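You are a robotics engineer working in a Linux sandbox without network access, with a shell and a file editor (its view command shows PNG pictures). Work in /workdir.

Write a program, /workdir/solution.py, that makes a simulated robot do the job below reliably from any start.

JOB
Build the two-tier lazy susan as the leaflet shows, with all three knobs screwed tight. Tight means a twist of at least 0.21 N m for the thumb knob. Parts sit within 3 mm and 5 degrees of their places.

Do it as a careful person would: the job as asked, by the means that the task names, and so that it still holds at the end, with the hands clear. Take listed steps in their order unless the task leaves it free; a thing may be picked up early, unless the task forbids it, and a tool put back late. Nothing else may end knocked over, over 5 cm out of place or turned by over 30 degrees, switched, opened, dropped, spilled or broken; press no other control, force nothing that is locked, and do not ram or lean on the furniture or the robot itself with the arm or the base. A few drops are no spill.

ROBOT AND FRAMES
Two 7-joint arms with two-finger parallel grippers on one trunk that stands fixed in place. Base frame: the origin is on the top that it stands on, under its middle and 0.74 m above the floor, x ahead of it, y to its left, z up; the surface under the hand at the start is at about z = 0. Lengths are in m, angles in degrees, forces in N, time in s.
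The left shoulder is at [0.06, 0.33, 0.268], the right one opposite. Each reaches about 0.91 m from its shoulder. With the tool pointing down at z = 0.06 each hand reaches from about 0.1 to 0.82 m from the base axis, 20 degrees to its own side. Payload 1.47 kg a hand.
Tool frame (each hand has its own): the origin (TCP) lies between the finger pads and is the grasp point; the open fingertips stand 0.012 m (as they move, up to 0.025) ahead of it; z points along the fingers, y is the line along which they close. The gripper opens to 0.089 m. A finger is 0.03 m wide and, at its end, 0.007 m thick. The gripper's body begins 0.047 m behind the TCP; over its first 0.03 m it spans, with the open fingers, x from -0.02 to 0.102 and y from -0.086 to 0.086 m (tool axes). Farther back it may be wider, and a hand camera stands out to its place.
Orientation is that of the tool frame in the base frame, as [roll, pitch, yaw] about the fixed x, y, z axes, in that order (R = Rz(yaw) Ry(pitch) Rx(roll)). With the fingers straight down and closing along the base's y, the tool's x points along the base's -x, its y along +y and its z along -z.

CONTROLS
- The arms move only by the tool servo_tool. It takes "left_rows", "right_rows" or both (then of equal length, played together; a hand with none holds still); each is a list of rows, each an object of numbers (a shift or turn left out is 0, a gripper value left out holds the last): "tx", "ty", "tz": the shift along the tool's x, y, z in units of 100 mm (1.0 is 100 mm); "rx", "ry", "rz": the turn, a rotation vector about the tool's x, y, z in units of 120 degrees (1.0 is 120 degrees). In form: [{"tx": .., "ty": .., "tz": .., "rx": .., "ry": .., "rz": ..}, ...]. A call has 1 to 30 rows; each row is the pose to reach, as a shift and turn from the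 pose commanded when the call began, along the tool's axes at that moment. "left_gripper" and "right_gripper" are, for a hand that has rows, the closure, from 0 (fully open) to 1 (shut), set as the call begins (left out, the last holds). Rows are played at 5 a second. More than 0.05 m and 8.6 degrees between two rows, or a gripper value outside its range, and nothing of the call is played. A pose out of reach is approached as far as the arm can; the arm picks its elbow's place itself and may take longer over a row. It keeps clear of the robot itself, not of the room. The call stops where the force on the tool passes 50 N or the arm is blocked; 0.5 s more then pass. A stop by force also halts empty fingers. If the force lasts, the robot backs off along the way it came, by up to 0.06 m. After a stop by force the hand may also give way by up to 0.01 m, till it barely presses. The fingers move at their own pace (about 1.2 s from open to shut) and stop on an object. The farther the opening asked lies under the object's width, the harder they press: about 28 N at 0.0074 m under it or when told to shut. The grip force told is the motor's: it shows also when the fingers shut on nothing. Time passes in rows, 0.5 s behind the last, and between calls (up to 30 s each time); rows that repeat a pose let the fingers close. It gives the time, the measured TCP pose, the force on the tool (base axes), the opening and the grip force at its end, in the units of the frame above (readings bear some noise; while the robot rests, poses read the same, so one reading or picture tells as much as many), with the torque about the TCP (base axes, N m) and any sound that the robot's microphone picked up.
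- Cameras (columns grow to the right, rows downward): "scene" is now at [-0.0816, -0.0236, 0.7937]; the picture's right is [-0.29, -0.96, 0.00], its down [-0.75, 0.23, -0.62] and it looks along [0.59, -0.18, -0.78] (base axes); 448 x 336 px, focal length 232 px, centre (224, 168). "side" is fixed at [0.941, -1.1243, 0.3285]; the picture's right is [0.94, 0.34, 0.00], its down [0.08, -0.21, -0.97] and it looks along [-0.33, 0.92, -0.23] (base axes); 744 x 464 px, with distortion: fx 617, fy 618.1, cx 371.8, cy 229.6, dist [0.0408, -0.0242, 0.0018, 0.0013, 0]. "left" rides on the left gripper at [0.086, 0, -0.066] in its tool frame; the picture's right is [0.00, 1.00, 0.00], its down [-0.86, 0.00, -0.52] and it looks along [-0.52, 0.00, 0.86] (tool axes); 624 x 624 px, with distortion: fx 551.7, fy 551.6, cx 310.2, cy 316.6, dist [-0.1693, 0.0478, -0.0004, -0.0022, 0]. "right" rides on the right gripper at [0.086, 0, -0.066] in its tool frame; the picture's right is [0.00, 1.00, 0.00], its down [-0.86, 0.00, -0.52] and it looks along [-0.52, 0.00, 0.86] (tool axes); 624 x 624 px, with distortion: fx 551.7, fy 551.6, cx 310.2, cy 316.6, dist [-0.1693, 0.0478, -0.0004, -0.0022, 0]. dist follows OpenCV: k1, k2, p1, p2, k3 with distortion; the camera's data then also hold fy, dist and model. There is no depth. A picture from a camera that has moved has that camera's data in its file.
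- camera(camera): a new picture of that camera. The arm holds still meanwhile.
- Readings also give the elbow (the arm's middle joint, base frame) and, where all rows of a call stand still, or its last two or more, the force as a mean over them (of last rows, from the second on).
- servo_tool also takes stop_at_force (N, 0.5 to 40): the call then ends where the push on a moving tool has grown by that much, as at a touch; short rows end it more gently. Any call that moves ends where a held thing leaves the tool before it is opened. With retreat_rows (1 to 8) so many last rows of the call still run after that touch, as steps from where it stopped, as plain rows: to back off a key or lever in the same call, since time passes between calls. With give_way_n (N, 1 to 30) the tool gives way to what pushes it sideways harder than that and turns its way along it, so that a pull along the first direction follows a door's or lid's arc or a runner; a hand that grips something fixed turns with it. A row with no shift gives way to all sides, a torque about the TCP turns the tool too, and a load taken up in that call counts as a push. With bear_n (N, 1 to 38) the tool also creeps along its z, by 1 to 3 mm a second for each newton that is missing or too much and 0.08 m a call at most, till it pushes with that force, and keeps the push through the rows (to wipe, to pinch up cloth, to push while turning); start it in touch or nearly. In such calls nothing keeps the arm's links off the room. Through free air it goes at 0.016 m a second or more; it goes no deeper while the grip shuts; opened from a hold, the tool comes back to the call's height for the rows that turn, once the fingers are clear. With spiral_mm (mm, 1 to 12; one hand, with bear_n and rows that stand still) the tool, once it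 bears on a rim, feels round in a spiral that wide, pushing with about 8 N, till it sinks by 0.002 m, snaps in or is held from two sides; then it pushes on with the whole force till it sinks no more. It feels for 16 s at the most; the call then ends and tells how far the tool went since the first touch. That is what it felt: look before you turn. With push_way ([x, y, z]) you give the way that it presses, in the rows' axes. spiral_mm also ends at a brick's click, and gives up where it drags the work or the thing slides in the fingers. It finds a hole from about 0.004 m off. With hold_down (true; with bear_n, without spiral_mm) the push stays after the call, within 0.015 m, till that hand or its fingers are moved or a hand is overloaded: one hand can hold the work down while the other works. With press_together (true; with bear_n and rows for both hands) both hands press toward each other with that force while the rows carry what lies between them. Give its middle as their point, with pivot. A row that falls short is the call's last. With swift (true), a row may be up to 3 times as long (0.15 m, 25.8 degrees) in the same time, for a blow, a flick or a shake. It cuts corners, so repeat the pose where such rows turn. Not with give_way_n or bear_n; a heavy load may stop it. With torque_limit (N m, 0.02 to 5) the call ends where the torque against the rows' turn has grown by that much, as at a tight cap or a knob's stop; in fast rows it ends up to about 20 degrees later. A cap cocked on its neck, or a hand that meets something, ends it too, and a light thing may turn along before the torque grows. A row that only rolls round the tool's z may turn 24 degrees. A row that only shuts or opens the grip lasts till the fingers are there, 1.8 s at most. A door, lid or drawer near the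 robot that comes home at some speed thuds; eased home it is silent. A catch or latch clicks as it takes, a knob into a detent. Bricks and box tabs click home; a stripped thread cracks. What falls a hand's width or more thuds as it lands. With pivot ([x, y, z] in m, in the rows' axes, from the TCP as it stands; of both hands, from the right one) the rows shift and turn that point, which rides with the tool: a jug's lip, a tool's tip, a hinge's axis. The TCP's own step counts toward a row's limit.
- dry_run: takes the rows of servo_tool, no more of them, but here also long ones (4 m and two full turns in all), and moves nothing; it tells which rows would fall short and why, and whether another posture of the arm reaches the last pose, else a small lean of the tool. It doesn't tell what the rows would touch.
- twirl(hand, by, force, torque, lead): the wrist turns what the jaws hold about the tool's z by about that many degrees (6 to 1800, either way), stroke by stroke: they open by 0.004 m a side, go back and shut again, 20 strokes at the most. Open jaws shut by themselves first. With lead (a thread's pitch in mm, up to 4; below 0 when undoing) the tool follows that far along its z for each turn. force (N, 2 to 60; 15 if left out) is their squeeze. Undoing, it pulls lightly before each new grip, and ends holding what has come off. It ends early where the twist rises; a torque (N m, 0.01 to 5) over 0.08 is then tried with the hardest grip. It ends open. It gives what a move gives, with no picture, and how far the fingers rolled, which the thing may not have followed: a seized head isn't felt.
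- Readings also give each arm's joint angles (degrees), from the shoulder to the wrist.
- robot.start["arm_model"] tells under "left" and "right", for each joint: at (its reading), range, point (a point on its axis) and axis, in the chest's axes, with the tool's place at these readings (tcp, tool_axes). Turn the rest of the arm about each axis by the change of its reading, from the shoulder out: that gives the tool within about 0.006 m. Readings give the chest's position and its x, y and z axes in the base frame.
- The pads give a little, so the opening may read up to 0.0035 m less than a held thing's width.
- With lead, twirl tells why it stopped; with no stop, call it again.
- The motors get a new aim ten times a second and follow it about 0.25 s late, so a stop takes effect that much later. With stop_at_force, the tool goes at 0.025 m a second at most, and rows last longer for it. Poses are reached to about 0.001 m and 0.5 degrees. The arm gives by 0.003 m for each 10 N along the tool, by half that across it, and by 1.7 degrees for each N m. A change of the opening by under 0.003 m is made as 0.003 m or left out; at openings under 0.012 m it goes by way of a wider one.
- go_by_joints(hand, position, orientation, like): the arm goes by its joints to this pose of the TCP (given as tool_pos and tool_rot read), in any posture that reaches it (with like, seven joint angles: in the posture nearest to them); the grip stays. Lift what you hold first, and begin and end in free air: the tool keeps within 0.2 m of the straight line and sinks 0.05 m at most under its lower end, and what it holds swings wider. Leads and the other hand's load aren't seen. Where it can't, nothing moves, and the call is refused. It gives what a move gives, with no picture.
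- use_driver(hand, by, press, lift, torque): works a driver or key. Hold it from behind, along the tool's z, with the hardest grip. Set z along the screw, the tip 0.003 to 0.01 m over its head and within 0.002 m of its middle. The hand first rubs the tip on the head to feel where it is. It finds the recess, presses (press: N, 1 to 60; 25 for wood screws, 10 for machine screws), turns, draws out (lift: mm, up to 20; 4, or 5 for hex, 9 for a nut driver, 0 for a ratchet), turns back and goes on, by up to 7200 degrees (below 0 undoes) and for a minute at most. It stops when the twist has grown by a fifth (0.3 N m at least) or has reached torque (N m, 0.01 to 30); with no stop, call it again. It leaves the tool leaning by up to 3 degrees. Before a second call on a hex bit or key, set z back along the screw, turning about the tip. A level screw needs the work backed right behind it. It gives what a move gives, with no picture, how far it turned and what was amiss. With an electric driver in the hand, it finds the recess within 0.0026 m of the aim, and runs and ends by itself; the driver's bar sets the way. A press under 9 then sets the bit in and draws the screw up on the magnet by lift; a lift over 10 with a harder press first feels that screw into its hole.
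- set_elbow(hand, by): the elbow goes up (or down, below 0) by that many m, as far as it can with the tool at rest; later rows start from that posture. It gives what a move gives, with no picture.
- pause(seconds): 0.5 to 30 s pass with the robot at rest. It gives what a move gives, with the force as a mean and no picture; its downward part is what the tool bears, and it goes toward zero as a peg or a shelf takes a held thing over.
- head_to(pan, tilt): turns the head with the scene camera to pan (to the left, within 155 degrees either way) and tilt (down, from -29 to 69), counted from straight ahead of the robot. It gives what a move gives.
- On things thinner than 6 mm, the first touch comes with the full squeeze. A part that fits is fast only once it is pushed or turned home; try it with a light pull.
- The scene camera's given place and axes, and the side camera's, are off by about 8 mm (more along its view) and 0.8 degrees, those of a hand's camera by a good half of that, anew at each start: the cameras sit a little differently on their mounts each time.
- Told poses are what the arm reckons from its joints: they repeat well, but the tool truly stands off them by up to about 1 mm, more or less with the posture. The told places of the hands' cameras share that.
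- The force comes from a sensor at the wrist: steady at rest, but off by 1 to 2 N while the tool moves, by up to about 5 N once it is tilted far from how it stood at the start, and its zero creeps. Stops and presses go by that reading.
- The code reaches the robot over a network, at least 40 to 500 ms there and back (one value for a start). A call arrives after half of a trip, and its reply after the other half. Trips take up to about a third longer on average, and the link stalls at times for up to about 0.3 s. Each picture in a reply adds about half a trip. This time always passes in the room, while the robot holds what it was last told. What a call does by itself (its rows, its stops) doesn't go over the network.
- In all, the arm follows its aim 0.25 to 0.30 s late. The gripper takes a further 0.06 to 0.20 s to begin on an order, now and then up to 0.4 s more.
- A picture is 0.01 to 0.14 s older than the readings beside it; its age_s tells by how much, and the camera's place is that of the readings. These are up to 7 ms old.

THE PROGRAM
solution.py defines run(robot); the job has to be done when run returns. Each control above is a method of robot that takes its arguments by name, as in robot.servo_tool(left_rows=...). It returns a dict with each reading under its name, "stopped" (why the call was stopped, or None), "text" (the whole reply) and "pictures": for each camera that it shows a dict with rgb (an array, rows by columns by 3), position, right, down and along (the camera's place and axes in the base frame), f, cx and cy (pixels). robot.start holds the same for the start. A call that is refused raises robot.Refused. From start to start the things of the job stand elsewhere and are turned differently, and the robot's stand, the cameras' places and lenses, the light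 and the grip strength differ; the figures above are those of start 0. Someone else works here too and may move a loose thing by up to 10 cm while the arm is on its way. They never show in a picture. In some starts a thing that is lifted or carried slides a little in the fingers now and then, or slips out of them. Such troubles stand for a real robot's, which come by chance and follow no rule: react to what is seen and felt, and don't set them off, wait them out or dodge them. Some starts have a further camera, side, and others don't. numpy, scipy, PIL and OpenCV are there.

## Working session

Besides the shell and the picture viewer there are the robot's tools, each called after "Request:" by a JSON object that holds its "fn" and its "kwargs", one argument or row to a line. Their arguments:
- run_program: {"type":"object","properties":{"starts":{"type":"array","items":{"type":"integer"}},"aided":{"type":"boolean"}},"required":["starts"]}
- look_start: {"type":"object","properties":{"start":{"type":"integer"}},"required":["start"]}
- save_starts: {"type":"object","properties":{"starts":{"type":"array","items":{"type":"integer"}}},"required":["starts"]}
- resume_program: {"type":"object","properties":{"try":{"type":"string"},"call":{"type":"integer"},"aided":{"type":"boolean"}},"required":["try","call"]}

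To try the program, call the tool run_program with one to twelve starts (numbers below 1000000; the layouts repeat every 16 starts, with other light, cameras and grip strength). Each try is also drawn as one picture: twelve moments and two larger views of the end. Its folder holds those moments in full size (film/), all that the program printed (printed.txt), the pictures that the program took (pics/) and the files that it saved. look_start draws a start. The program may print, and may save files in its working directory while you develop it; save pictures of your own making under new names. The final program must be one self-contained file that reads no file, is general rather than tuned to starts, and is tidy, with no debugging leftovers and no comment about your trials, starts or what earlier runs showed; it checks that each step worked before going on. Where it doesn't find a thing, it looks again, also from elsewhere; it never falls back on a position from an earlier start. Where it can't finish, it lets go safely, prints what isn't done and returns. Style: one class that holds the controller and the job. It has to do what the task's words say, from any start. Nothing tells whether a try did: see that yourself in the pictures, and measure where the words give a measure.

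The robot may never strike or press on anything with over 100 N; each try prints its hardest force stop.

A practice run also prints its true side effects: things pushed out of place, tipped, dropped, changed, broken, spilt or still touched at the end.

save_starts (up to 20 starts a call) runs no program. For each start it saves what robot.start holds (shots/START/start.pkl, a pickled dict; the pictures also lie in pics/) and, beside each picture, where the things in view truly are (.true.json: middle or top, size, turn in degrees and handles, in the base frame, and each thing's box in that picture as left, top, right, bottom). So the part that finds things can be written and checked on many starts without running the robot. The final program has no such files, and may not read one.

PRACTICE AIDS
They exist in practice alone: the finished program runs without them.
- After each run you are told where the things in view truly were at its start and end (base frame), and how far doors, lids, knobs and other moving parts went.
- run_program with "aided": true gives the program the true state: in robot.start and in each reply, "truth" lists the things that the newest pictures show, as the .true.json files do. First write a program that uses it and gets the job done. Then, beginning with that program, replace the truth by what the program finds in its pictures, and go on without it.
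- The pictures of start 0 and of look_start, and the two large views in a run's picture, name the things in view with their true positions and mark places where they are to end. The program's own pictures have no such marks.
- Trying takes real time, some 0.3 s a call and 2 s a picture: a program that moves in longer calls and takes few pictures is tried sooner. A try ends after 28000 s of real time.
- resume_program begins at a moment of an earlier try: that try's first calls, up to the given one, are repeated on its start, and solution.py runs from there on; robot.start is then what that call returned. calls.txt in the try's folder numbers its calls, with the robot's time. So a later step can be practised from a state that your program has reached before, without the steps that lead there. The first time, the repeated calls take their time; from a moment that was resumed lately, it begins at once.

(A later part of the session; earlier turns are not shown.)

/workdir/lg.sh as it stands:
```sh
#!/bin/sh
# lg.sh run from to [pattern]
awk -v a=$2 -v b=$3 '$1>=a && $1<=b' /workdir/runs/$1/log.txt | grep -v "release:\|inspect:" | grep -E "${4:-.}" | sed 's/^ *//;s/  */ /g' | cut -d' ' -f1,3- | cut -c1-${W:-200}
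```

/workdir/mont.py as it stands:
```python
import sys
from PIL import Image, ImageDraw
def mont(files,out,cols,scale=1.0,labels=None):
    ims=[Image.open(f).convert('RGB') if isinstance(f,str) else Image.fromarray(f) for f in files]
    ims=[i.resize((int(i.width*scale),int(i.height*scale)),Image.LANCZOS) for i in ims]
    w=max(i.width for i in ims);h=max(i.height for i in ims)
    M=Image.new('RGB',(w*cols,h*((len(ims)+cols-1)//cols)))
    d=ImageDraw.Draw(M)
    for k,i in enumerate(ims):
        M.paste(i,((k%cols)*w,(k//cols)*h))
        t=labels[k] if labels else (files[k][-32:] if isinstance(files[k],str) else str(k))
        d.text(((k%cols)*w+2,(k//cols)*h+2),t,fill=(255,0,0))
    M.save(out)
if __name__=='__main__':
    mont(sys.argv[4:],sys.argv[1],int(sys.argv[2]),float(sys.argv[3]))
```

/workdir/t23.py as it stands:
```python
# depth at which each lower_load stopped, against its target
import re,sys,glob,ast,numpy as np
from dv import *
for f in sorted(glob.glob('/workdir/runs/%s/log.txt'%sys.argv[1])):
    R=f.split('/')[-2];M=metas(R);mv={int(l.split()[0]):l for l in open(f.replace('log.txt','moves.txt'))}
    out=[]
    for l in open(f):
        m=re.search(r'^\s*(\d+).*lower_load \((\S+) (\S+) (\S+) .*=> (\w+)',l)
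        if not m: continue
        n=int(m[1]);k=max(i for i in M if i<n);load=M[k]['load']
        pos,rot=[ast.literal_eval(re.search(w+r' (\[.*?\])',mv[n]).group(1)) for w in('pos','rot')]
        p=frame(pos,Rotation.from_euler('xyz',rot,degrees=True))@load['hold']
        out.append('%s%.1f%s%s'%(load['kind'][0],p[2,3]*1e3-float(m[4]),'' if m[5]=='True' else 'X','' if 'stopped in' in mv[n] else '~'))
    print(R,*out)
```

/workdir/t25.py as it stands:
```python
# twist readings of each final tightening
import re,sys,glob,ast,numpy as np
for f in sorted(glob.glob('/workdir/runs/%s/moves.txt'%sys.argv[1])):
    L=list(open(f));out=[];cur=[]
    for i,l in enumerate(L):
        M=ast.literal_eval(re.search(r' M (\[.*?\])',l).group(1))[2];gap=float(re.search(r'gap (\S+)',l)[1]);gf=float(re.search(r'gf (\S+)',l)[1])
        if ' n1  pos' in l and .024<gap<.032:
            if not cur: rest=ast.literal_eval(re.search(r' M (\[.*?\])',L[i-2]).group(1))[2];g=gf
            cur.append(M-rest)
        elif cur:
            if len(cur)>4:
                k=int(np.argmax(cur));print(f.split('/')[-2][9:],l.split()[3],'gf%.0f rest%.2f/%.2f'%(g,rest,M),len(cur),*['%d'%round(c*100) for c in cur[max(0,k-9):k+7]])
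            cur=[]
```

Request:
{"fn": "run_program", "kwargs": {
  "starts": [29,38,39,32,36,55,61,63,50,60,52,51],
  "aided": true
}}

```text
start 29: the program ran to its end; ended at 1807 s after 746 calls; force stops 0; side effects: none; picture: runs/019_start29/film.png
truly, at the start (base frame, m): lazy susan base middle [0.493, -0.019, 0.021], turned -60.0 degrees; ball ring middle [0.61, 0.175, 0.014], turned 90.0 degrees; lower tier middle [0.419, -0.388, 0.021], turned -62.0 degrees; square post middle [0.63, -0.21, 0.066], turned 90.0 degrees; square post middle [0.635, -0.275, 0.066], turned 90.0 degrees; square post middle [0.635, -0.34, 0.066], turned 90.0 degrees; upper tier middle [0.482, 0.303, 0.017], turned 55.0 degrees; thumb knob middle [0.662, 0.292, 0.024], turned -128.0 degrees; thumb knob middle [0.717, 0.391, 0.015], turned -167.0 degrees; thumb knob middle [0.495, 0.148, 0.024], turned -90.0 degrees; lazy susan leaflet middle [0.223, -0.002, 0.133], turned 87.0 degrees; upper tier board middle [0.525, 0.26, 0.005], turned 90.0 degrees
truly, at the end (base frame, m): lazy susan base middle [0.493, -0.019, 0.021], turned -60.0 degrees; ball ring middle [0.494, -0.019, 0.017], turned 14.0 degrees; lower tier middle [0.492, -0.019, 0.034], turned -18.0 degrees; square post middle [0.513, 0.043, 0.084], turned 160.0 degrees; square post middle [0.428, -0.034, 0.083], turned 100.0 degrees; square post middle [0.537, -0.069, 0.083], turned 130.0 degrees; upper tier middle [0.491, -0.02, 0.134], turned 102.0 degrees; thumb knob middle [0.512, 0.043, 0.146], turned 176.0 degrees; thumb knob middle [0.537, -0.069, 0.145], turned -76.0 degrees; thumb knob middle [0.428, -0.034, 0.145], turned 159.0 degrees; lower tier board middle [0.525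, -0.32, 0.011], turned 90.0 degrees; small yellow t-shirt middle [0.302, 0.561, 0.032], its own corners (two of the hem, then the upper outer ends) [[0.381, 0.565, 0.001], [0.309, 0.557, 0.001], [0.253, 0.659, 0.001], [0.357, 0.484, 0.001]], the middle of its top edge [0.218, 0.584, 0.005], 21% lying open; upper tier board middle [0.525, 0.26, 0.005], turned 90.0 degrees
82 Setback: a move was cut short: stopped in row 8 (left hand): the held thing left the tool; the commanded pose is now the measured one
397 Setback: a move was cut short: stopped in row 19 (left hand): the held thing left the tool; the commanded pose is now the measured one
746 The lazy susan is built.

start 38: the program ran to its end; ended at 593 s after 272 calls; force stops 0; side effects: none; picture: runs/019_start38/film.png
truly, at the start (base frame, m): lazy susan base middle [0.567, 0.082, 0.021], turned -76.0 degrees; ball ring middle [0.624, 0.285, 0.014], turned 90.0 degrees; lower tier middle [0.516, -0.234, 0.021], turned 109.0 degrees; square post middle [0.667, -0.108, 0.066], turned 89.0 degrees; square post middle [0.67, -0.173, 0.066], turned 89.0 degrees; square post middle [0.668, -0.238, 0.066], turned 89.0 degrees; upper tier middle [0.495, 0.412, 0.017], turned 55.0 degrees; thumb knob middle [0.653, 0.405, 0.024], turned -90.0 degrees; thumb knob middle [0.679, 0.47, 0.024], turned 1.0 degrees; thumb knob middle [0.424, 0.246, 0.024], turned -172.0 degrees; lower tier board middle [0.559, -0.215, 0.011], turned 89.0 degrees; upper tier board middle [0.538, 0.37, 0.005], turned 90.0 degrees; lazy susan leaflet middle [0.216, -0.003, 0.133], turned 72.0 degrees
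truly, at the end (base frame, m): lazy susan base middle [0.567, 0.082, 0.021], turned -76.0 degrees; ball ring middle [0.566, 0.071, 0.02], turned 91.0 degrees; lower tier middle [0.516, -0.234, 0.021], turned 109.0 degrees; square post middle [0.667, -0.108, 0.066], turned 89.0 degrees; square post middle [0.67, -0.173, 0.066], turned 89.0 degrees; square post middle [0.668, -0.238, 0.066], turned 89.0 degrees; upper tier middle [0.495, 0.412, 0.017], turned 55.0 degrees; thumb knob middle [0.653, 0.405, 0.024], turned -90.0 degrees; thumb knob middle [0.679, 0.47, 0.024], turned 1.0 degrees; thumb knob middle [0.424, 0.246, 0.024], turned -172.0 degrees; upper tier board middle [0.538, 0.37, 0.005], turned 90.0 degrees; small yellow t-shirt middle [0.302, 0.661, 0.032], its own corners (two of the hem, then the upper outer ends) [[0.381, 0.665, 0.001], [0.309, 0.657, 0.001], [0.253, 0.759, 0.001], [0.357, 0.584, 0.001]], the middle of its top edge [0.218, 0.684, 0.005], 21% lying open; lower tier board middle [0.559, -0.215, 0.011], turned 89.0 degrees
80 Setback: a move was cut short: stopped in row 14 (left hand): the held thing left the tool; the commanded pose is now the measured one
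106 Setback: no hand can take hold of the ring
132 Setback: no hand can take hold of the ring
160 Setback: no hand can take hold of the ring
186 Setback: no hand can take hold of the ring
212 Setback: no hand can take hold of the ring
240 Setback: no hand can take hold of the ring
268 Setback: no hand can take hold of the ring
272 Not done: fit each ring; fit each lower tier; fit each post; fit each upper tier; fit each knob; tighten knob 1; tighten knob 2; tighten knob 3; check the knobs

start 39: the program ran to its end; ended at 1549 s after 671 calls; force stops 0; side effects: none; picture: runs/019_start39/film.png
truly, at the start (base frame, m): lazy susan base middle [0.415, -0.045, 0.021], turned 101.0 degrees; ball ring middle [0.566, 0.172, 0.014], turned 89.0 degrees; lower tier middle [0.382, -0.356, 0.021], turned -93.0 degrees; square post middle [0.584, -0.203, 0.066], turned 91.0 degrees; square post middle [0.59, -0.268, 0.066], turned 91.0 degrees; square post middle [0.591, -0.333, 0.066], turned 91.0 degrees; upper tier middle [0.441, 0.303, 0.017], turned 54.0 degrees; thumb knob middle [0.599, 0.292, 0.024], turned -91.0 degrees; thumb knob middle [0.667, 0.363, 0.015], turned -107.0 degrees; thumb knob middle [0.537, 0.071, 0.015], turned -145.0 degrees; lower tier board middle [0.481, -0.315, 0.011], turned 91.0 degrees; upper tier board middle [0.483, 0.259, 0.005], turned 89.0 degrees; lazy susan leaflet middle [0.182, -0.003, 0.133], turned 96.0 degrees
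truly, at the end (base frame, m): lazy susan base middle [0.415, -0.045, 0.021], turned 101.0 degrees; ball ring middle [0.415, -0.046, 0.017], turned 74.0 degrees; lower tier middle [0.414, -0.045, 0.034], turned -77.0 degrees; square post middle [0.395, -0.109, 0.083], turned 161.0 degrees; square post middle [0.479, -0.03, 0.083], turned 101.0 degrees; square post middle [0.37, 0.003, 0.083], turned 130.0 degrees; upper tier middle [0.415, -0.046, 0.134], turned 43.0 degrees; thumb knob middle [0.37, 0.003, 0.145], turned -161.0 degrees; thumb knob middle [0.396, -0.109, 0.145], turned -118.0 degrees; thumb knob middle [0.479, -0.03, 0.145], turned 151.0 degrees; lower tier board middle [0.481, -0.315, 0.011], turned 91.0 degrees; upper tier board middle [0.483, 0.259, 0.005], turned 89.0 degrees; small yellow t-shirt middle [0.252, 0.561, 0.032], its own corners (two of the hem, then the upper outer ends) [[0.331, 0.565, 0.001], [0.259, 0.557, 0.001], [0.203, 0.659, 0.001], [0.307, 0.484, 0.001]], the middle of its top edge [0.168, 0.584, 0.005], 21% lying open
113 Setback: the lower tier isn't where it was
671 The lazy susan is built.

start 32: the program ran to its end; ended at 1251 s after 577 calls; force stops 0; side effects: none; picture: runs/019_start32/film.png
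truly, at the start (base frame, m): lazy susan base middle [0.538, -0.164, 0.021], turned 109.0 degrees; ball ring middle [0.66, 0.025, 0.014], turned 90.0 degrees; lower tier middle [0.464, -0.532, 0.021], turned -66.0 degrees; square post middle [0.683, -0.347, 0.066], turned 91.0 degrees; square post middle [0.688, -0.412, 0.066], turned 91.0 degrees; square post middle [0.689, -0.477, 0.066], turned 91.0 degrees; upper tier middle [0.484, 0.203, 0.017], turned -91.0 degrees; thumb knob middle [0.66, 0.177, 0.024], turned 6.0 degrees; thumb knob middle [0.717, 0.217, 0.024], turned -18.0 degrees; thumb knob middle [0.488, 0.007, 0.024], turned 93.0 degrees; upper tier board middle [0.575, 0.11, 0.005], turned 90.0 degrees; lazy susan leaflet middle [0.256, -0.152, 0.133], turned 83.0 degrees; small yellow t-shirt middle [0.352, 0.411, 0.032], its own corners (two of the hem, then the upper outer ends) [[0.431, 0.415, 0.001], [0.359, 0.407, 0.001], [0.303, 0.509, 0.001], [0.407, 0.334, 0.001]], the middle of its top edge [0.268, 0.434, 0.005], 21% lying open
truly, at the end (base frame, m): lazy susan base middle [0.538, -0.164, 0.021], turned 109.0 degrees; ball ring middle [0.538, -0.164, 0.017], turned 60.0 degrees; lower tier middle [0.538, -0.164, 0.034], turned -33.0 degrees; square post middle [0.569, -0.223, 0.083], turned 116.0 degrees; square post middle [0.471, -0.161, 0.083], turned 86.0 degrees; square post middle [0.574, -0.109, 0.083], turned 146.0 degrees; upper tier middle [0.537, -0.165, 0.134], turned -152.0 degrees; thumb knob middle [0.471, -0.161, 0.145], turned -35.0 degrees; thumb knob middle [0.574, -0.109, 0.145], turned -71.0 degrees; thumb knob middle [0.569, -0.223, 0.145], turned -3.0 degrees; lower tier board middle [0.579, -0.458, 0.011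], turned 91.0 degrees; small yellow t-shirt middle [0.352, 0.411, 0.032], its own corners (two of the hem, then the upper outer ends) [[0.431, 0.415, 0.001], [0.359, 0.407, 0.001], [0.303, 0.509, 0.001], [0.407, 0.334, 0.001]], the middle of its top edge [0.268, 0.434, 0.005], 21% lying open
577 The lazy susan is built.

start 36: the program ran to its end; ended at 1131 s after 541 calls; force stops 0; side effects: none; picture: runs/019_start36/film.png
truly, at the start (base frame, m): lazy susan base middle [0.552, -0.053, 0.021], turned -68.0 degrees; ball ring middle [0.624, 0.19, 0.014], turned 94.0 degrees; lower tier middle [0.517, -0.391, 0.021], turned -169.0 degrees; square post middle [0.624, -0.22, 0.066], turned 97.0 degrees; square post middle [0.636, -0.284, 0.066], turned 97.0 degrees; square post middle [0.643, -0.349, 0.066], turned 97.0 degrees; upper tier middle [0.487, 0.309, 0.017], turned 59.0 degrees; thumb knob middle [0.645, 0.312, 0.024], turned -86.0 degrees; thumb knob middle [0.636, 0.376, 0.024], turned -86.0 degrees; thumb knob middle [0.621, 0.083, 0.015], turned 171.0 degrees; lazy susan leaflet middle [0.225, -0.054, 0.133], turned 94.0 degrees; lower tier board middle [0.532, -0.341, 0.011], turned 97.0 degrees; upper tier board middle [0.533, 0.269, 0.005], turned 94.0 degrees
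truly, at the end (base frame, m): lazy susan base middle [0.552, -0.053, 0.021], turned -68.0 degrees; ball ring middle [0.552, -0.054, 0.017], turned 49.0 degrees; lower tier middle [0.552, -0.053, 0.034], turned -151.0 degrees; square post middle [0.486, -0.052, 0.083], turned 87.0 degrees; square post middle [0.586, 0.004, 0.083], turned 147.0 degrees; square post middle [0.584, -0.11, 0.083], turned 117.0 degrees; upper tier middle [0.551, -0.054, 0.134], turned 89.0 degrees; thumb knob middle [0.486, -0.053, 0.145], turned -148.0 degrees; thumb knob middle [0.586, 0.004, 0.145], turned -135.0 degrees; thumb knob middle [0.584, -0.11, 0.145], turned -47.0 degrees; lower tier board middle [0.532, -0.341, 0.011], turned 97.0 degrees; small yellow t-shirt middle [0.302, 0.561, 0.032], its own corners (two of the hem, then the upper outer ends) [[0.381, 0.565, 0.001], [0.309, 0.557, 0.001], [0.253, 0.659, 0.001], [0.357, 0.484, 0.001]], the middle of its top edge [0.218, 0.584, 0.005], 21% lying open; upper tier board middle [0.533, 0.269, 0.005], turned 94.0 degrees
541 The lazy susan is built.

start 55: the program ran to its end; ended at 1335 s after 645 calls; force stops 0; side effects: none; picture: runs/019_start55/film.png
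truly, at the start (base frame, m): lazy susan base middle [0.415, -0.045, 0.021], turned 101.0 degrees; ball ring middle [0.566, 0.172, 0.014], turned 89.0 degrees; lower tier middle [0.382, -0.356, 0.021], turned -93.0 degrees; square post middle [0.584, -0.203, 0.066], turned 91.0 degrees; square post middle [0.59, -0.268, 0.066], turned 91.0 degrees; square post middle [0.591, -0.333, 0.066], turned 91.0 degrees; upper tier middle [0.441, 0.303, 0.017], turned 54.0 degrees; thumb knob middle [0.599, 0.292, 0.024], turned -91.0 degrees; thumb knob middle [0.667, 0.363, 0.015], turned -107.0 degrees; thumb knob middle [0.537, 0.071, 0.015], turned -145.0 degrees; lazy susan leaflet middle [0.182, -0.003, 0.133], turned 96.0 degrees; lower tier board middle [0.481, -0.315, 0.011], turned 91.0 degrees; upper tier board middle [0.483, 0.259, 0.005], turned 89.0 degrees
truly, at the end (base frame, m): lazy susan base middle [0.415, -0.045, 0.021], turned 101.0 degrees; ball ring middle [0.415, -0.045, 0.017], turned 74.0 degrees; lower tier middle [0.415, -0.045, 0.034], turned -47.0 degrees; square post middle [0.352, -0.026, 0.083], turned 161.0 degrees; square post middle [0.43, -0.109, 0.083], turned 101.0 degrees; square post middle [0.463, 0.0, 0.083], turned 131.0 degrees; upper tier middle [0.416, -0.045, 0.134], turned -46.0 degrees; thumb knob middle [0.43, -0.11, 0.145], turned -154.0 degrees; thumb knob middle [0.463, 0.0, 0.145], turned -164.0 degrees; thumb knob middle [0.352, -0.026, 0.145], turned 154.0 degrees; lower tier board middle [0.481, -0.315, 0.011], turned 91.0 degrees; upper tier board middle [0.483, 0.259, 0.005], turned 89.0 degrees; small yellow t-shirt middle [0.252, 0.561, 0.032], its own corners (two of the hem, then the upper outer ends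) [[0.331, 0.565, 0.001], [0.259, 0.557, 0.001], [0.203, 0.659, 0.001], [0.307, 0.484, 0.001]], the middle of its top edge [0.168, 0.584, 0.005], 21% lying open
253 Setback: the arm fell short of its aim
645 The lazy susan is built.

start 61: the program ran to its end; ended at 1632 s after 705 calls; force stops 0; side effects: none; picture: runs/019_start61/film.png
truly, at the start (base frame, m): lazy susan base middle [0.493, -0.019, 0.021], turned -60.0 degrees; ball ring middle [0.61, 0.175, 0.014], turned 90.0 degrees; lower tier middle [0.419, -0.388, 0.021], turned -62.0 degrees; square post middle [0.63, -0.21, 0.066], turned 90.0 degrees; square post middle [0.635, -0.275, 0.066], turned 90.0 degrees; square post middle [0.635, -0.34, 0.066], turned 90.0 degrees; upper tier middle [0.482, 0.303, 0.017], turned 55.0 degrees; thumb knob middle [0.662, 0.292, 0.024], turned -128.0 degrees; thumb knob middle [0.717, 0.391, 0.015], turned -167.0 degrees; thumb knob middle [0.495, 0.148, 0.024], turned -90.0 degrees; lazy susan leaflet middle [0.223, -0.002, 0.133], turned 87.0 degrees; upper tier board middle [0.525, 0.26, 0.005], turned 90.0 degrees; lower tier board middle [0.525, -0.32, 0.011], turned 90.0 degrees
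truly, at the end (base frame, m): lazy susan base middle [0.493, -0.019, 0.021], turned -60.0 degrees; ball ring middle [0.494, -0.019, 0.017], turned 59.0 degrees; lower tier middle [0.493, -0.019, 0.034], turned 51.0 degrees; square post middle [0.483, -0.085, 0.083], turned 169.0 degrees; square post middle [0.442, 0.022, 0.084], turned -132.0 degrees; square post middle [0.555, 0.004, 0.083], turned -161.0 degrees; upper tier middle [0.494, -0.02, 0.134], turned 51.0 degrees; thumb knob middle [0.555, 0.004, 0.145], turned 176.0 degrees; thumb knob middle [0.484, -0.086, 0.145], turned -9.0 degrees; thumb knob middle [0.442, 0.022, 0.146], turned 169.0 degrees; lower tier board middle [0.525, -0.32, 0.011], turned 90.0 degrees; small yellow t-shirt middle [0.302, 0.561, 0.032], its own corners (two of the hem, then the upper outer ends) [[0.381, 0.565, 0.001], [0.309, 0.557, 0.001], [0.253, 0.659, 0.001], [0.357, 0.484, 0.001]], the middle of its top edge [0.218, 0.584, 0.005], 21% lying open; upper tier board middle [0.525, 0.26, 0.005], turned 90.0 degrees
173 Setback: a move was cut short: stopped in row 11 (right hand): the held thing left the tool; the commanded pose is now the measured one
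705 The lazy susan is built.

start 63: the program ran to its end; ended at 1339 s after 536 calls; force stops 0; side effects: none; picture: runs/019_start63/film.png
truly, at the start (base frame, m): lazy susan base middle [0.557, -0.03, 0.021], turned -56.0 degrees; ball ring middle [0.61, 0.175, 0.014], turned 90.0 degrees; lower tier middle [0.479, -0.388, 0.021], turned 26.0 degrees; square post middle [0.642, -0.214, 0.066], turned 90.0 degrees; square post middle [0.647, -0.279, 0.066], turned 90.0 degrees; square post middle [0.647, -0.344, 0.066], turned 90.0 degrees; upper tier middle [0.482, 0.303, 0.017], turned 55.0 degrees; thumb knob middle [0.64, 0.295, 0.024], turned -90.0 degrees; thumb knob middle [0.648, 0.377, 0.024], turned -163.0 degrees; thumb knob middle [0.473, 0.124, 0.024], turned 34.0 degrees; upper tier board middle [0.525, 0.26, 0.005], turned 90.0 degrees; lazy susan leaflet middle [0.202, -0.038, 0.133], turned 90.0 degrees
truly, at the end (base frame, m): lazy susan base middle [0.557, -0.03, 0.021], turned -56.0 degrees; ball ring middle [0.556, -0.031, 0.017], turned 60.0 degrees; lower tier middle [0.556, -0.03, 0.034], turned 88.0 degrees; square post middle [0.49, -0.028, 0.083], turned 86.0 degrees; square post middle [0.591, 0.026, 0.083], turned 146.0 degrees; square post middle [0.588, -0.088, 0.083], turned 116.0 degrees; upper tier middle [0.556, -0.031, 0.134], turned -31.0 degrees; thumb knob middle [0.49, -0.029, 0.145], turned -155.0 degrees; thumb knob middle [0.588, -0.088, 0.145], turned 130.0 degrees; thumb knob middle [0.591, 0.026, 0.145], turned -77.0 degrees; lower tier board middle [0.537, -0.324, 0.011], turned 90.0 degrees; small yellow t-shirt middle [0.302, 0.561, 0.032], its own corners (two of the hem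, then the upper outer ends) [[0.381, 0.565, 0.001], [0.309, 0.557, 0.001], [0.253, 0.659, 0.001], [0.357, 0.484, 0.001]], the middle of its top edge [0.218, 0.584, 0.005], 21% lying open; upper tier board middle [0.525, 0.26, 0.005], turned 90.0 degrees
536 The lazy susan is built.

start 50: the program ran to its end; ended at 1231 s after 566 calls; force stops 0; side effects: none; picture: runs/019_start50/film.png
truly, at the start (base frame, m): lazy susan base middle [0.53, -0.067, 0.021], turned -8.0 degrees; ball ring middle [0.67, 0.141, 0.014], turned 96.0 degrees; lower tier middle [0.547, -0.409, 0.021], turned 175.0 degrees; square post middle [0.715, -0.236, 0.066], turned 89.0 degrees; square post middle [0.719, -0.301, 0.066], turned 89.0 degrees; square post middle [0.717, -0.366, 0.066], turned 89.0 degrees; upper tier middle [0.529, 0.255, 0.017], turned 61.0 degrees; thumb knob middle [0.687, 0.263, 0.024], turned -84.0 degrees; thumb knob middle [0.694, 0.361, 0.024], turned 12.0 degrees; thumb knob middle [0.558, 0.077, 0.024], turned 164.0 degrees; lazy susan leaflet middle [0.29, -0.193, 0.133], turned 82.0 degrees; upper tier board middle [0.577, 0.217, 0.005], turned 96.0 degrees; lower tier board middle [0.607, -0.344, 0.011], turned 89.0 degrees
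truly, at the end (base frame, m): lazy susan base middle [0.53, -0.067, 0.021], turned -8.0 degrees; ball ring middle [0.53, -0.067, 0.017], turned 81.0 degrees; lower tier middle [0.53, -0.067, 0.034], turned -105.0 degrees; square post middle [0.594, -0.085, 0.083], turned 72.0 degrees; square post middle [0.513, -0.004, 0.083], turned 102.0 degrees; square post middle [0.483, -0.114, 0.083], turned 132.0 degrees; upper tier middle [0.531, -0.069, 0.134], turned 15.0 degrees; thumb knob middle [0.513, -0.004, 0.145], turned -136.0 degrees; thumb knob middle [0.483, -0.114, 0.145], turned -52.0 degrees; thumb knob middle [0.594, -0.085, 0.145], turned -173.0 degrees; small yellow t-shirt middle [0.352, 0.511, 0.032], its own corners (two of the hem, then the upper outer ends) [[0.431, 0.515, 0.001], [0.359, 0.507, 0.001], [0.303, 0.609, 0.001], [0.407, 0.434, 0.001]], the middle of its top edge [0.268, 0.534, 0.005], 21% lying open; lower tier board middle [0.607, -0.344, 0.011], turned 89.0 degrees; upper tier board middle [0.577, 0.217, 0.005], turned 96.0 degrees
566 The lazy susan is built.

start 60: the program ran to its end; ended at 1183 s after 539 calls; force stops 0; side effects: none; picture: runs/019_start60/film.png
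truly, at the start (base frame, m): lazy susan base middle [0.469, 0.034, 0.021], turned 105.0 degrees; ball ring middle [0.606, 0.219, 0.014], turned 78.0 degrees; lower tier middle [0.437, -0.306, 0.021], turned -175.0 degrees; square post middle [0.589, -0.145, 0.066], turned 87.0 degrees; square post middle [0.591, -0.21, 0.066], turned 87.0 degrees; square post middle [0.588, -0.275, 0.066], turned 87.0 degrees; upper tier middle [0.418, 0.403, 0.017], turned -88.0 degrees; thumb knob middle [0.59, 0.345, 0.024], turned -90.0 degrees; thumb knob middle [0.559, 0.411, 0.024], turned -126.0 degrees; thumb knob middle [0.418, 0.176, 0.024], turned 125.0 degrees; lower tier board middle [0.479, -0.25, 0.011], turned 87.0 degrees; lazy susan leaflet middle [0.188, 0.046, 0.133], turned 97.0 degrees; upper tier board middle [0.475, 0.31, 0.005], turned 90.0 degrees
truly, at the end (base frame, m): lazy susan base middle [0.469, 0.034, 0.021], turned 105.0 degrees; ball ring middle [0.469, 0.033, 0.017], turned 48.0 degrees; lower tier middle [0.469, 0.034, 0.034], turned -135.0 degrees; square post middle [0.486, 0.098, 0.083], turned 162.0 degrees; square post middle [0.405, 0.017, 0.083], turned 102.0 degrees; square post middle [0.515, -0.013, 0.083], turned 133.0 degrees; upper tier middle [0.468, 0.034, 0.134], turned -135.0 degrees; thumb knob middle [0.486, 0.098, 0.145], turned -143.0 degrees; thumb knob middle [0.405, 0.017, 0.145], turned 153.0 degrees; thumb knob middle [0.515, -0.013, 0.145], turned 46.0 degrees; upper tier board middle [0.475, 0.31, 0.005], turned 90.0 degrees; lower tier board middle [0.479, -0.25, 0.011], turned 87.0 degrees; small yellow t-shirt middle [0.252, 0.611, 0.032], its own corners (two of the hem, then the upper outer ends) [[0.331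, 0.615, 0.001], [0.259, 0.607, 0.001], [0.203, 0.709, 0.001], [0.307, 0.534, 0.001]], the middle of its top edge [0.168, 0.634, 0.005], 21% lying open
539 The lazy susan is built.

start 52: the program ran to its end; ended at 1175 s after 561 calls; force stops 0; side effects: none; picture: runs/019_start52/film.png
truly, at the start (base frame, m): lazy susan base middle [0.552, -0.053, 0.021], turned -68.0 degrees; ball ring middle [0.624, 0.19, 0.014], turned 94.0 degrees; lower tier middle [0.517, -0.391, 0.021], turned -169.0 degrees; square post middle [0.624, -0.22, 0.066], turned 97.0 degrees; square post middle [0.636, -0.284, 0.066], turned 97.0 degrees; square post middle [0.643, -0.349, 0.066], turned 97.0 degrees; upper tier middle [0.487, 0.309, 0.017], turned 59.0 degrees; thumb knob middle [0.645, 0.312, 0.024], turned -86.0 degrees; thumb knob middle [0.636, 0.376, 0.024], turned -86.0 degrees; thumb knob middle [0.621, 0.083, 0.015], turned 171.0 degrees; lazy susan leaflet middle [0.225, -0.054, 0.133], turned 94.0 degrees; upper tier board middle [0.533, 0.269, 0.005], turned 94.0 degrees; lower tier board middle [0.532, -0.341, 0.011], turned 97.0 degrees
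truly, at the end (base frame, m): lazy susan base middle [0.552, -0.053, 0.021], turned -68.0 degrees; ball ring middle [0.552, -0.053, 0.017], turned 64.0 degrees; lower tier middle [0.552, -0.053, 0.034], turned -162.0 degrees; square post middle [0.597, -0.004, 0.083], turned 136.0 degrees; square post middle [0.573, -0.116, 0.083], turned 106.0 degrees; square post middle [0.488, -0.039, 0.083], turned 75.0 degrees; upper tier middle [0.553, -0.053, 0.134], turned 78.0 degrees; thumb knob middle [0.488, -0.04, 0.145], turned -149.0 degrees; thumb knob middle [0.597, -0.004, 0.145], turned -141.0 degrees; thumb knob middle [0.573, -0.116, 0.145], turned 141.0 degrees; lower tier board middle [0.532, -0.341, 0.011], turned 97.0 degrees; small yellow t-shirt middle [0.302, 0.561, 0.032], its own corners (two of the hem, then the upper outer ends) [[0.381, 0.565, 0.001], [0.309, 0.557, 0.001], [0.253, 0.659, 0.001], [0.357, 0.484, 0.001]], the middle of its top edge [0.218, 0.584, 0.005], 21% lying open; upper tier board middle [0.533, 0.269, 0.005], turned 94.0 degrees
561 The lazy susan is built.

start 51: the program ran to its end; ended at 1120 s after 533 calls; force stops 0; side effects: none; picture: runs/019_start51/film.png
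truly, at the start (base frame, m): lazy susan base middle [0.478, -0.058, 0.021], turned -89.0 degrees; ball ring middle [0.61, 0.175, 0.014], turned 90.0 degrees; lower tier middle [0.501, -0.387, 0.021], turned 156.0 degrees; square post middle [0.664, -0.216, 0.066], turned 86.0 degrees; square post middle [0.664, -0.281, 0.066], turned 86.0 degrees; square post middle [0.66, -0.346, 0.066], turned 86.0 degrees; upper tier middle [0.482, 0.303, 0.017], turned 55.0 degrees; thumb knob middle [0.64, 0.295, 0.024], turned -90.0 degrees; thumb knob middle [0.662, 0.393, 0.024], turned 149.0 degrees; thumb knob middle [0.627, 0.009, 0.015], turned 112.0 degrees; upper tier board middle [0.525, 0.26, 0.005], turned 90.0 degrees; lazy susan leaflet middle [0.22, -0.074, 0.133], turned 93.0 degrees
truly, at the end (base frame, m): lazy susan base middle [0.478, -0.058, 0.021], turned -89.0 degrees; ball ring middle [0.479, -0.059, 0.017], turned 60.0 degrees; lower tier middle [0.479, -0.058, 0.034], turned -166.0 degrees; square post middle [0.415, -0.04, 0.084], turned 161.0 degrees; square post middle [0.495, -0.122, 0.083], turned 101.0 degrees; square post middle [0.526, -0.013, 0.083], turned 131.0 degrees; upper tier middle [0.48, -0.058, 0.134], turned -46.0 degrees; thumb knob middle [0.495, -0.122, 0.145], turned -155.0 degrees; thumb knob middle [0.416, -0.04, 0.146], turned 82.0 degrees; thumb knob middle [0.527, -0.013, 0.145], turned 33.0 degrees; lower tier board middle [0.551, -0.319, 0.011], turned 86.0 degrees; small yellow t-shirt middle [0.302, 0.561, 0.032], its own corners (two of the hem, then the upper outer ends) [[0.381, 0.565, 0.001], [0.309, 0.557, 0.001], [0.253, 0.659, 0.001], [0.357, 0.484, 0.001]], the middle of its top edge [0.218, 0.584,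 0.005], 21% lying open; upper tier board middle [0.525, 0.26, 0.005], turned 90.0 degrees
truly, parts that move: small pizza box left front ear turns from 90 (shut) to 0 (open) degrees: -0 at the start, -0 to -0 on the way, -0 at the end
533 The lazy susan is built.
```

```bash
cd /workdir; W=220 ./lg.sh 019_start38 60 135 | head -70; python3 t25.py '019*' | tail -15; python3 t23.py '019*' | tail -20
```

```text
60 refit [v60] upper tier (499.4 418.2 2.9 y25.2 t1.7) => (493.5 417.6 2.8 y25.0 t0.4) T<495.0 412.0 9.0 y55.0 t0> 
60 calibrate upper tier (499.4 418.2 2.9 y25.2 t1.7) => None (5.3 2.4 -6.0 y-0.3 t0.3) 
60 take_stock [v21 v23 v25 v27 v29 v44 v46 v48 v50 v52] => None axis (566.8 80.5 0.7 y-0.0 t0.0) {ring:[(624.6 283.8 10.7 y-0.0 t0.2)] lower tier:[(516.3 -235.0 10.6 y-41.2 t0.2)] post:[(668.6 -237.0 12.7 y-2.4 t0.0) (66
60 add: ring
65 refit [v63 v65] base (566.8 80.5 0.7 y-0.0 t0.0) 0.009 [] [] => (566.6 80.9 0.3 y0.0 t0.2) T<567.0 82.0 0.0 y-76.0 t0> 
65 refit [v63 v65] ring (566.6 80.9 12.3 y0.0 t0.0) 0.009 => None T<624.0 285.0 9.0 y90.0 t0> 
65 refit [v63 v65] base (566.6 80.9 0.3 y0.0 t0.0) 0.009 [] [] => (566.6 80.9 0.3 y0.0 t0.2) T<567.0 82.0 0.0 y-76.0 t0> 
65 inspect => None axis (566.6 80.9 0.3 y0.0 t0.0) built [] 
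67 pick: Plan[0.0 left ring at (624.6 283.8 10.7 y-0.0 t0.2) tool (624.6 329.9 38.0 y-0.0 t179.8) -> (566.6 80.9 15.3 y-15.0 t0.0) tool (578.5 125.3 42.8 y-15.0 t180.0)]
70 refit [v70] ring (624.6 283.8 10.7 y-0.0 t0.2) => (623.9 284.6 10.2 y0.0 t0.1) T<624.0 285.0 9.0 y90.0 t0> 
70 refit [v70] ring (623.9 284.6 10.2 y0.0 t0.1) => (623.9 284.6 10.1 y0.0 t0.1) T<624.0 285.0 9.0 y90.0 t0> 
72 refit [v70 v72] ring (623.9 284.6 10.2 y0.0 t0.1) => (623.8 284.6 10.3 y0.0 t0.2) T<624.0 285.0 9.0 y90.0 t0> 
72 refit [v72] ring (623.8 284.6 10.3 y0.0 t0.2) => (623.8 284.7 10.4 y0.0 t0.2) T<624.0 285.0 9.0 y90.0 t0> 
75 steady_force => [-0.2 0. 0.2] 
79 seat_load: (566.6 80.9 15.3 y-15.0 t0.0)
80 PRINT Setback: a move was cut short: stopped in row 14 (left hand): the held thing left the tool; the commanded pose is now the measured one
80 let_go:
82 survey:
106 take_stock [v85 v87 v89 v91 v93 v98 v100 v102 v104 v106] => None axis (566.6 80.9 0.3 y0.0 t0.0) {ring:[(566.0 70.6 16.6 y-0.0 t2.6)] lower tier:[(516.7 -235.2 11.2 y-41.1 t0.7)] post:[(665.9 -106.6 10.3 y-1.0 t0.0) 
106 add: ring
106 set_aside: ring (566.0 70.6 16.6 y-0.0 t2.6) (566.0 70.6 16.6 y-0.0 t2.6)
106 PRINT Setback: no hand can take hold of the ring
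106 let_go:
108 survey:
132 take_stock [v111 v113 v115 v117 v119 v124 v126 v128 v130 v132] => None axis (566.6 80.9 0.3 y0.0 t0.0) {ring:[(565.6 70.7 17.3 y-0.0 t2.6)] lower tier:[(516.6 -235.0 11.3 y-41.4 t1.3)] post:[(665.8 -107.5 14.3 y-0.2 
132 add: ring
132 set_aside: ring (565.6 70.7 17.3 y-0.0 t2.6) (565.6 70.7 17.3 y-0.0 t2.6)
132 PRINT Setback: no hand can take hold of the ring
132 let_go:
134 survey:
52 r gf28 rest0.00/-0.01 10 7 11 14 18 22 26 29 18 8 1
52 r gf28 rest0.00/-0.01 11 11 13 18 22 26 28 30 14 8 6 4
52 r gf28 rest-0.01/0.00 8 15 18 22 25 28 32 7 2
55 l gf28 rest0.02/0.02 9 14 18 23 28 28 31 17 12 3
55 l gf28 rest0.02/0.02 10 9 7 10 13 19 24 28 32 9 -2
55 l gf28 rest0.02/0.03 7 14 18 22 26 33 9 0
60 r gf27 rest0.00/0.00 8 17 19 23 30 29 16 6 0
60 r gf28 rest0.00/-0.01 9 18 24 25 28 33 17 10 4 -3
60 r gf28 rest-0.01/-0.02 11 8 11 11 13 20 25 30 28 15 10 -3
61 l gf22 rest0.00/0.00 9 17 21 25 27 30 16 12 7 -1
61 l gf22 rest0.02/0.00 8 13 16 21 26 28 14 4 -4
61 l gf21 rest0.02/0.01 22 12 17 23 20 22 25 26 28 25 31 13 9 9 6 4 0
63 r gf28 rest0.00/-0.01 8 19 22 25 29 36 17 5 -1
63 r gf28 rest-0.01/0.00 13 9 12 17 19 24 24 28 27 31 17 11 6 0
63 r gf28 rest0.01/0.00 11 9 8 14 16 20 23 28 31 12 9 -3
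019_start29 r0.2 l1.5 p0.4 p14.6X p-0.1 p-1.4 u-2.2~ k-1.2 k-0.2 k-1.0
019_start32 r0.2 l1.9 p1.6 p0.3 p1.3 u-0.6 k-0.3 k-0.9 k0.1
019_start36 r0.1 l1.2 p1.2 p14.5X p0.0 p-0.2 u0.4 k-0.5 k0.3 k1.7~
019_start38
019_start39 r-0.4 l1.7 p0.9 p0.6 p0.6 u-0.8 k-0.8 k-0.4 k-0.6
019_start50 r-1.3 l1.9 p1.5 p0.5 p14.8X p14.5X p14.2X p-0.2 u-1.4 k0.1 k-0.4 k-0.3
019_start51 r-0.9 l1.3 p1.8 p0.6 p-2.1 u-1.5 k-0.5 k-0.0 k0.1
019_start52 r-1.7 l1.3 p1.0 p-0.8 p-0.2 u-1.9 k-0.4 k8.6X~ k-1.0 k-0.8
019_start55 r1.0 l1.0 p0.9 p-0.7 p-0.7 u-1.9 k9.7X~ k9.3X~ k9.1X~ k-0.7 k-1.4 k-0.9
019_start60 r-1.7 l1.7 p2.3 p0.5 p0.2 u-1.7 k-0.0 k-0.4 k-0.8
019_start61 r0.1 l1.7 p1.6 p0.9 p0.7 u-1.1 k0.3 k-0.1 k0.2
019_start63 r-1.2 l2.0 p1.8 p0.3 p-0.6 u-2.2 k-0.3 k0.3 k0.3
```

View /workdir/runs/019_start38/film.png

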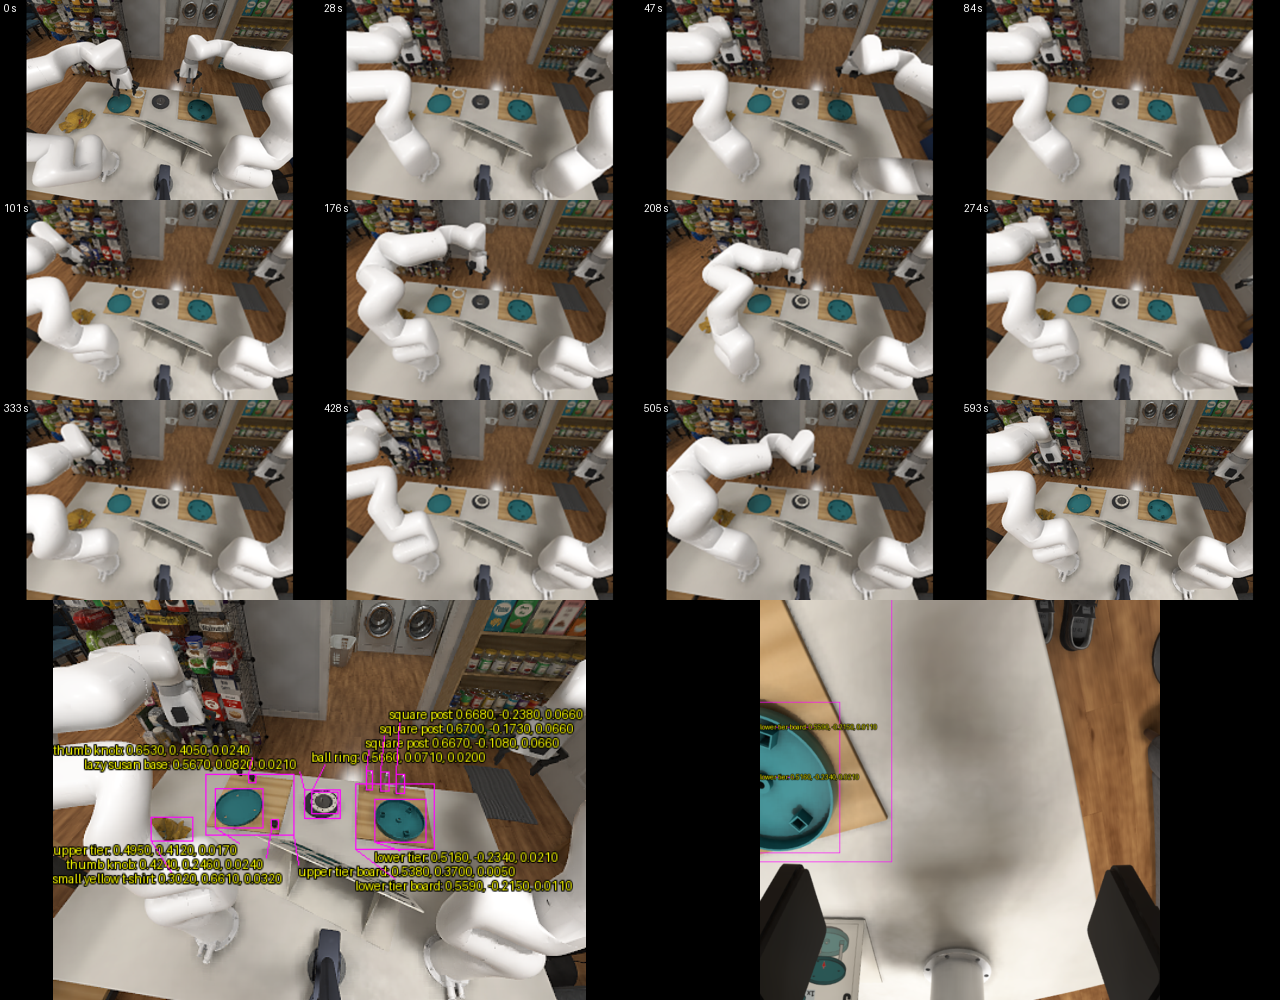

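```bash
cd /workdir && cat dv.py; cat lg.sh; ls t*.py | tr '\n' ' '
```

```text
from p1 import *
import pickle,time
from mont import mont
np.set_printoptions(precision=2,suppress=True,linewidth=200)
def load(run,n,corr=np.eye(4)):
    d=pickle.load(open(f'/workdir/runs/{run}/{n}.pkl','rb'));h=list(d['pictures'])[0]
    v=make_view(d['pictures'][h],d[h+'_finger_gap'],CAMERA_MOUNT,corr);v.d=d;v.hand=h
    return v
def draw(v,items,scale=1,crop=None):
    im=v.rgb.copy()
    cs,_=cv2.findContours(1-v.hidden,cv2.RETR_LIST,cv2.CHAIN_APPROX_NONE);cv2.drawContours(im,cs,-1,(0,90,255),1)
    im=cv2.resize(im,None,fx=scale,fy=scale,interpolation=cv2.INTER_CUBIC)
    al=[]
    for m,T in items:
        _,uv,_=model_edges(v,MODELS[m] if isinstance(m,str) else m,inv(v.pose)@T);uv=uv[v.hidden[nearest(v,uv)]==0]; al.append(uv)
        for p in (uv+0.5)*scale-0.5: cv2.circle(im,(int(round(p[0])),int(round(p[1]))),1,(255,0,0),-1)
    if crop and len(np.vstack(al)):
        a=np.vstack(al);c=((a.min(0)+a.max(0))/2*scale)
        im=cv2.getRectSubPix(im,(crop,crop),(float(int(c[0]))+.5,float(int(c[1]))+.5))
    return im
NAMES={'base':'lazy susan base','ring':'ball ring','post':'square post','knob':'thumb knob'}
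def S(T): return '(%.1f %.1f %.1f y%.1f t%.1f)'%(*(T[:3,3]*1e3),yaw_of(T),tilt_of(T))
import glob,json
from PIL import Image
exec(open('/workdir/p2.py').read())
_P={}
def rundir(run):
    return run if run.startswith('/') else sorted(glob.glob(f'/workdir/runs/{run}'))[-1]
def metas(run):
    d=rundir(run)
    if d not in _P:_P[d]={m['n']:m for m in pickle.load(open(d+'/pics.pkl','rb'))}
    return _P[d]
def V(run,n,corr=None):
    m=metas(run)[n];T=m['told']
    fs=sorted([f for f in glob.glob(rundir(run)+'/pics/*.png') if '/000_' not in f],key=lambda f:int(f.split('/')[-1].split('_')[0]))
    fs=fs[len(fs)-len(metas(run)):]; m['file']=fs[list(metas(run)).index(n)]
    rgb=np.array(Image.open(m['file']).convert('RGB'))
    v=make_view(dict(rgb=rgb,position=T[:3,3],right=T[:3,0],down=T[:3,1],along=T[:3,2],f=m['focal'][0],fy=m['focal'][1],cx=m['centre'][0],cy=m['centre'][1],dist=m['dist']),m['gap'],m.get('mount',CAMERA_MOUNT),m['corr'] if corr is None else corr)
    v.m=m;v.n=n;return v
def tline(R,a,b,names):
    last=None
    for n,m in metas(R).items():
        if a<=n<=b and m['truth']:
            s=' '.join('%s(%.0f %.0f %.0f y%.0f t%s)'%(t['name'].split()[-1][0],*(np.array(t['centre'][:2])*1e3),t['foot_top_z'][0]*1e3,t['yaw'],t['tilt']) for t in m['truth'] if t['name'] in [NAMES.get(k,k) for k in names])
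            if s and s!=last: print(n,s,end=' | ');last=s
    print()
def picks(R):
    "yields (kind, origin pose, pre-grasp ns, grip n, carry ns)"
    M=list(metas(R).values())
    for i,m in enumerate(M):
        if m['load'] and not M[i-1]['load']:
            j=i
            while j<len(M) and M[j]['load']: j+=1
            k=i-2
            while 'look_at' not in M[k]['by']: k-=1
            yield m['load']['kind'],m['load']['origin'],[x['n'] for x in M[k:i-1]],M[i-1]['n'],[x['n'] for x in M[i:j]]
def surveys(R):
    "lists of the ten scan views' numbers"
    ns=[n for n,m in metas(R).items() if 'scan' in m['by']]
    return [ns[i:i+10] for i in range(0,len(ns)-9,10)]
def corrs(R):
    return {m['hand']:m['corr'] for m in metas(R).values()}
def SV(R,ns):
    c=corrs(R);return [V(R,n,c[metas(R)[n]['hand']]) for n in ns]
def truths(vs,kind):
    o=[]
    for v in vs:
        for t in v.m['truth'] or []:
            if t['name']==NAMES.get(kind,kind):
                c=np.array(t.get('centre',t.get('top')))
                if all(norm(c[:2]-p[:2]*MM)>0.004 for p in o): o.append(np.r_[c[:2]*1e3,t['foot_top_z'][0]*1e3,t.get('yaw',0),t.get('tilt',0)])
    return o
RUNS=['011_start2']+['012_start%d'%s for s in (0,1,3,4,7,10)]
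def fake(R,n):
    m=metas(R)[n];B=LazySusanBuilder.__new__(LazySusanBuilder)
    B.axis=m['axis'].copy();B.built={k:[min(SEATS[k],key=lambda s:apart(s,p)) for p in v] for k,v in m['built'].items()};B.loose={k:list(v) for k,v in m['loose'].items()};B.hand=m['hand'];B.leaflet=m['leaflet'];B.surveys=0;B.load=None
    B.clutter=leaflet_points(B.leaflet);B.grip=lambda g:None;B.swivels={h:best_swivel(h,B.leaflet) for h in SIDES}
    return B
#!/bin/sh
# lg.sh run from to [pattern]
awk -v a=$2 -v b=$3 '$1>=a && $1<=b' /workdir/runs/$1/log.txt | grep -v "release:\|inspect:" | grep -E "${4:-.}" | sed 's/^ *//;s/  */ /g' | cut -d' ' -f1,3- | cut -c1-${W:-200}
t1.py t10.py t11.py t12.py t13.py t14.py t15.py t16.py t17.py t18.py t19.py t2.py t20.py t21.py t22.py t23.py t24.py t25.py t26.py t27.py t28.py t29.py t3.py t30.py t31.py t32.py t33.py t34.py t35.py t36.py t37.py t38.py t39.py t4.py t40.py t41.py t5.py t6.py t7.py t8.py t9.py tr.py 
```

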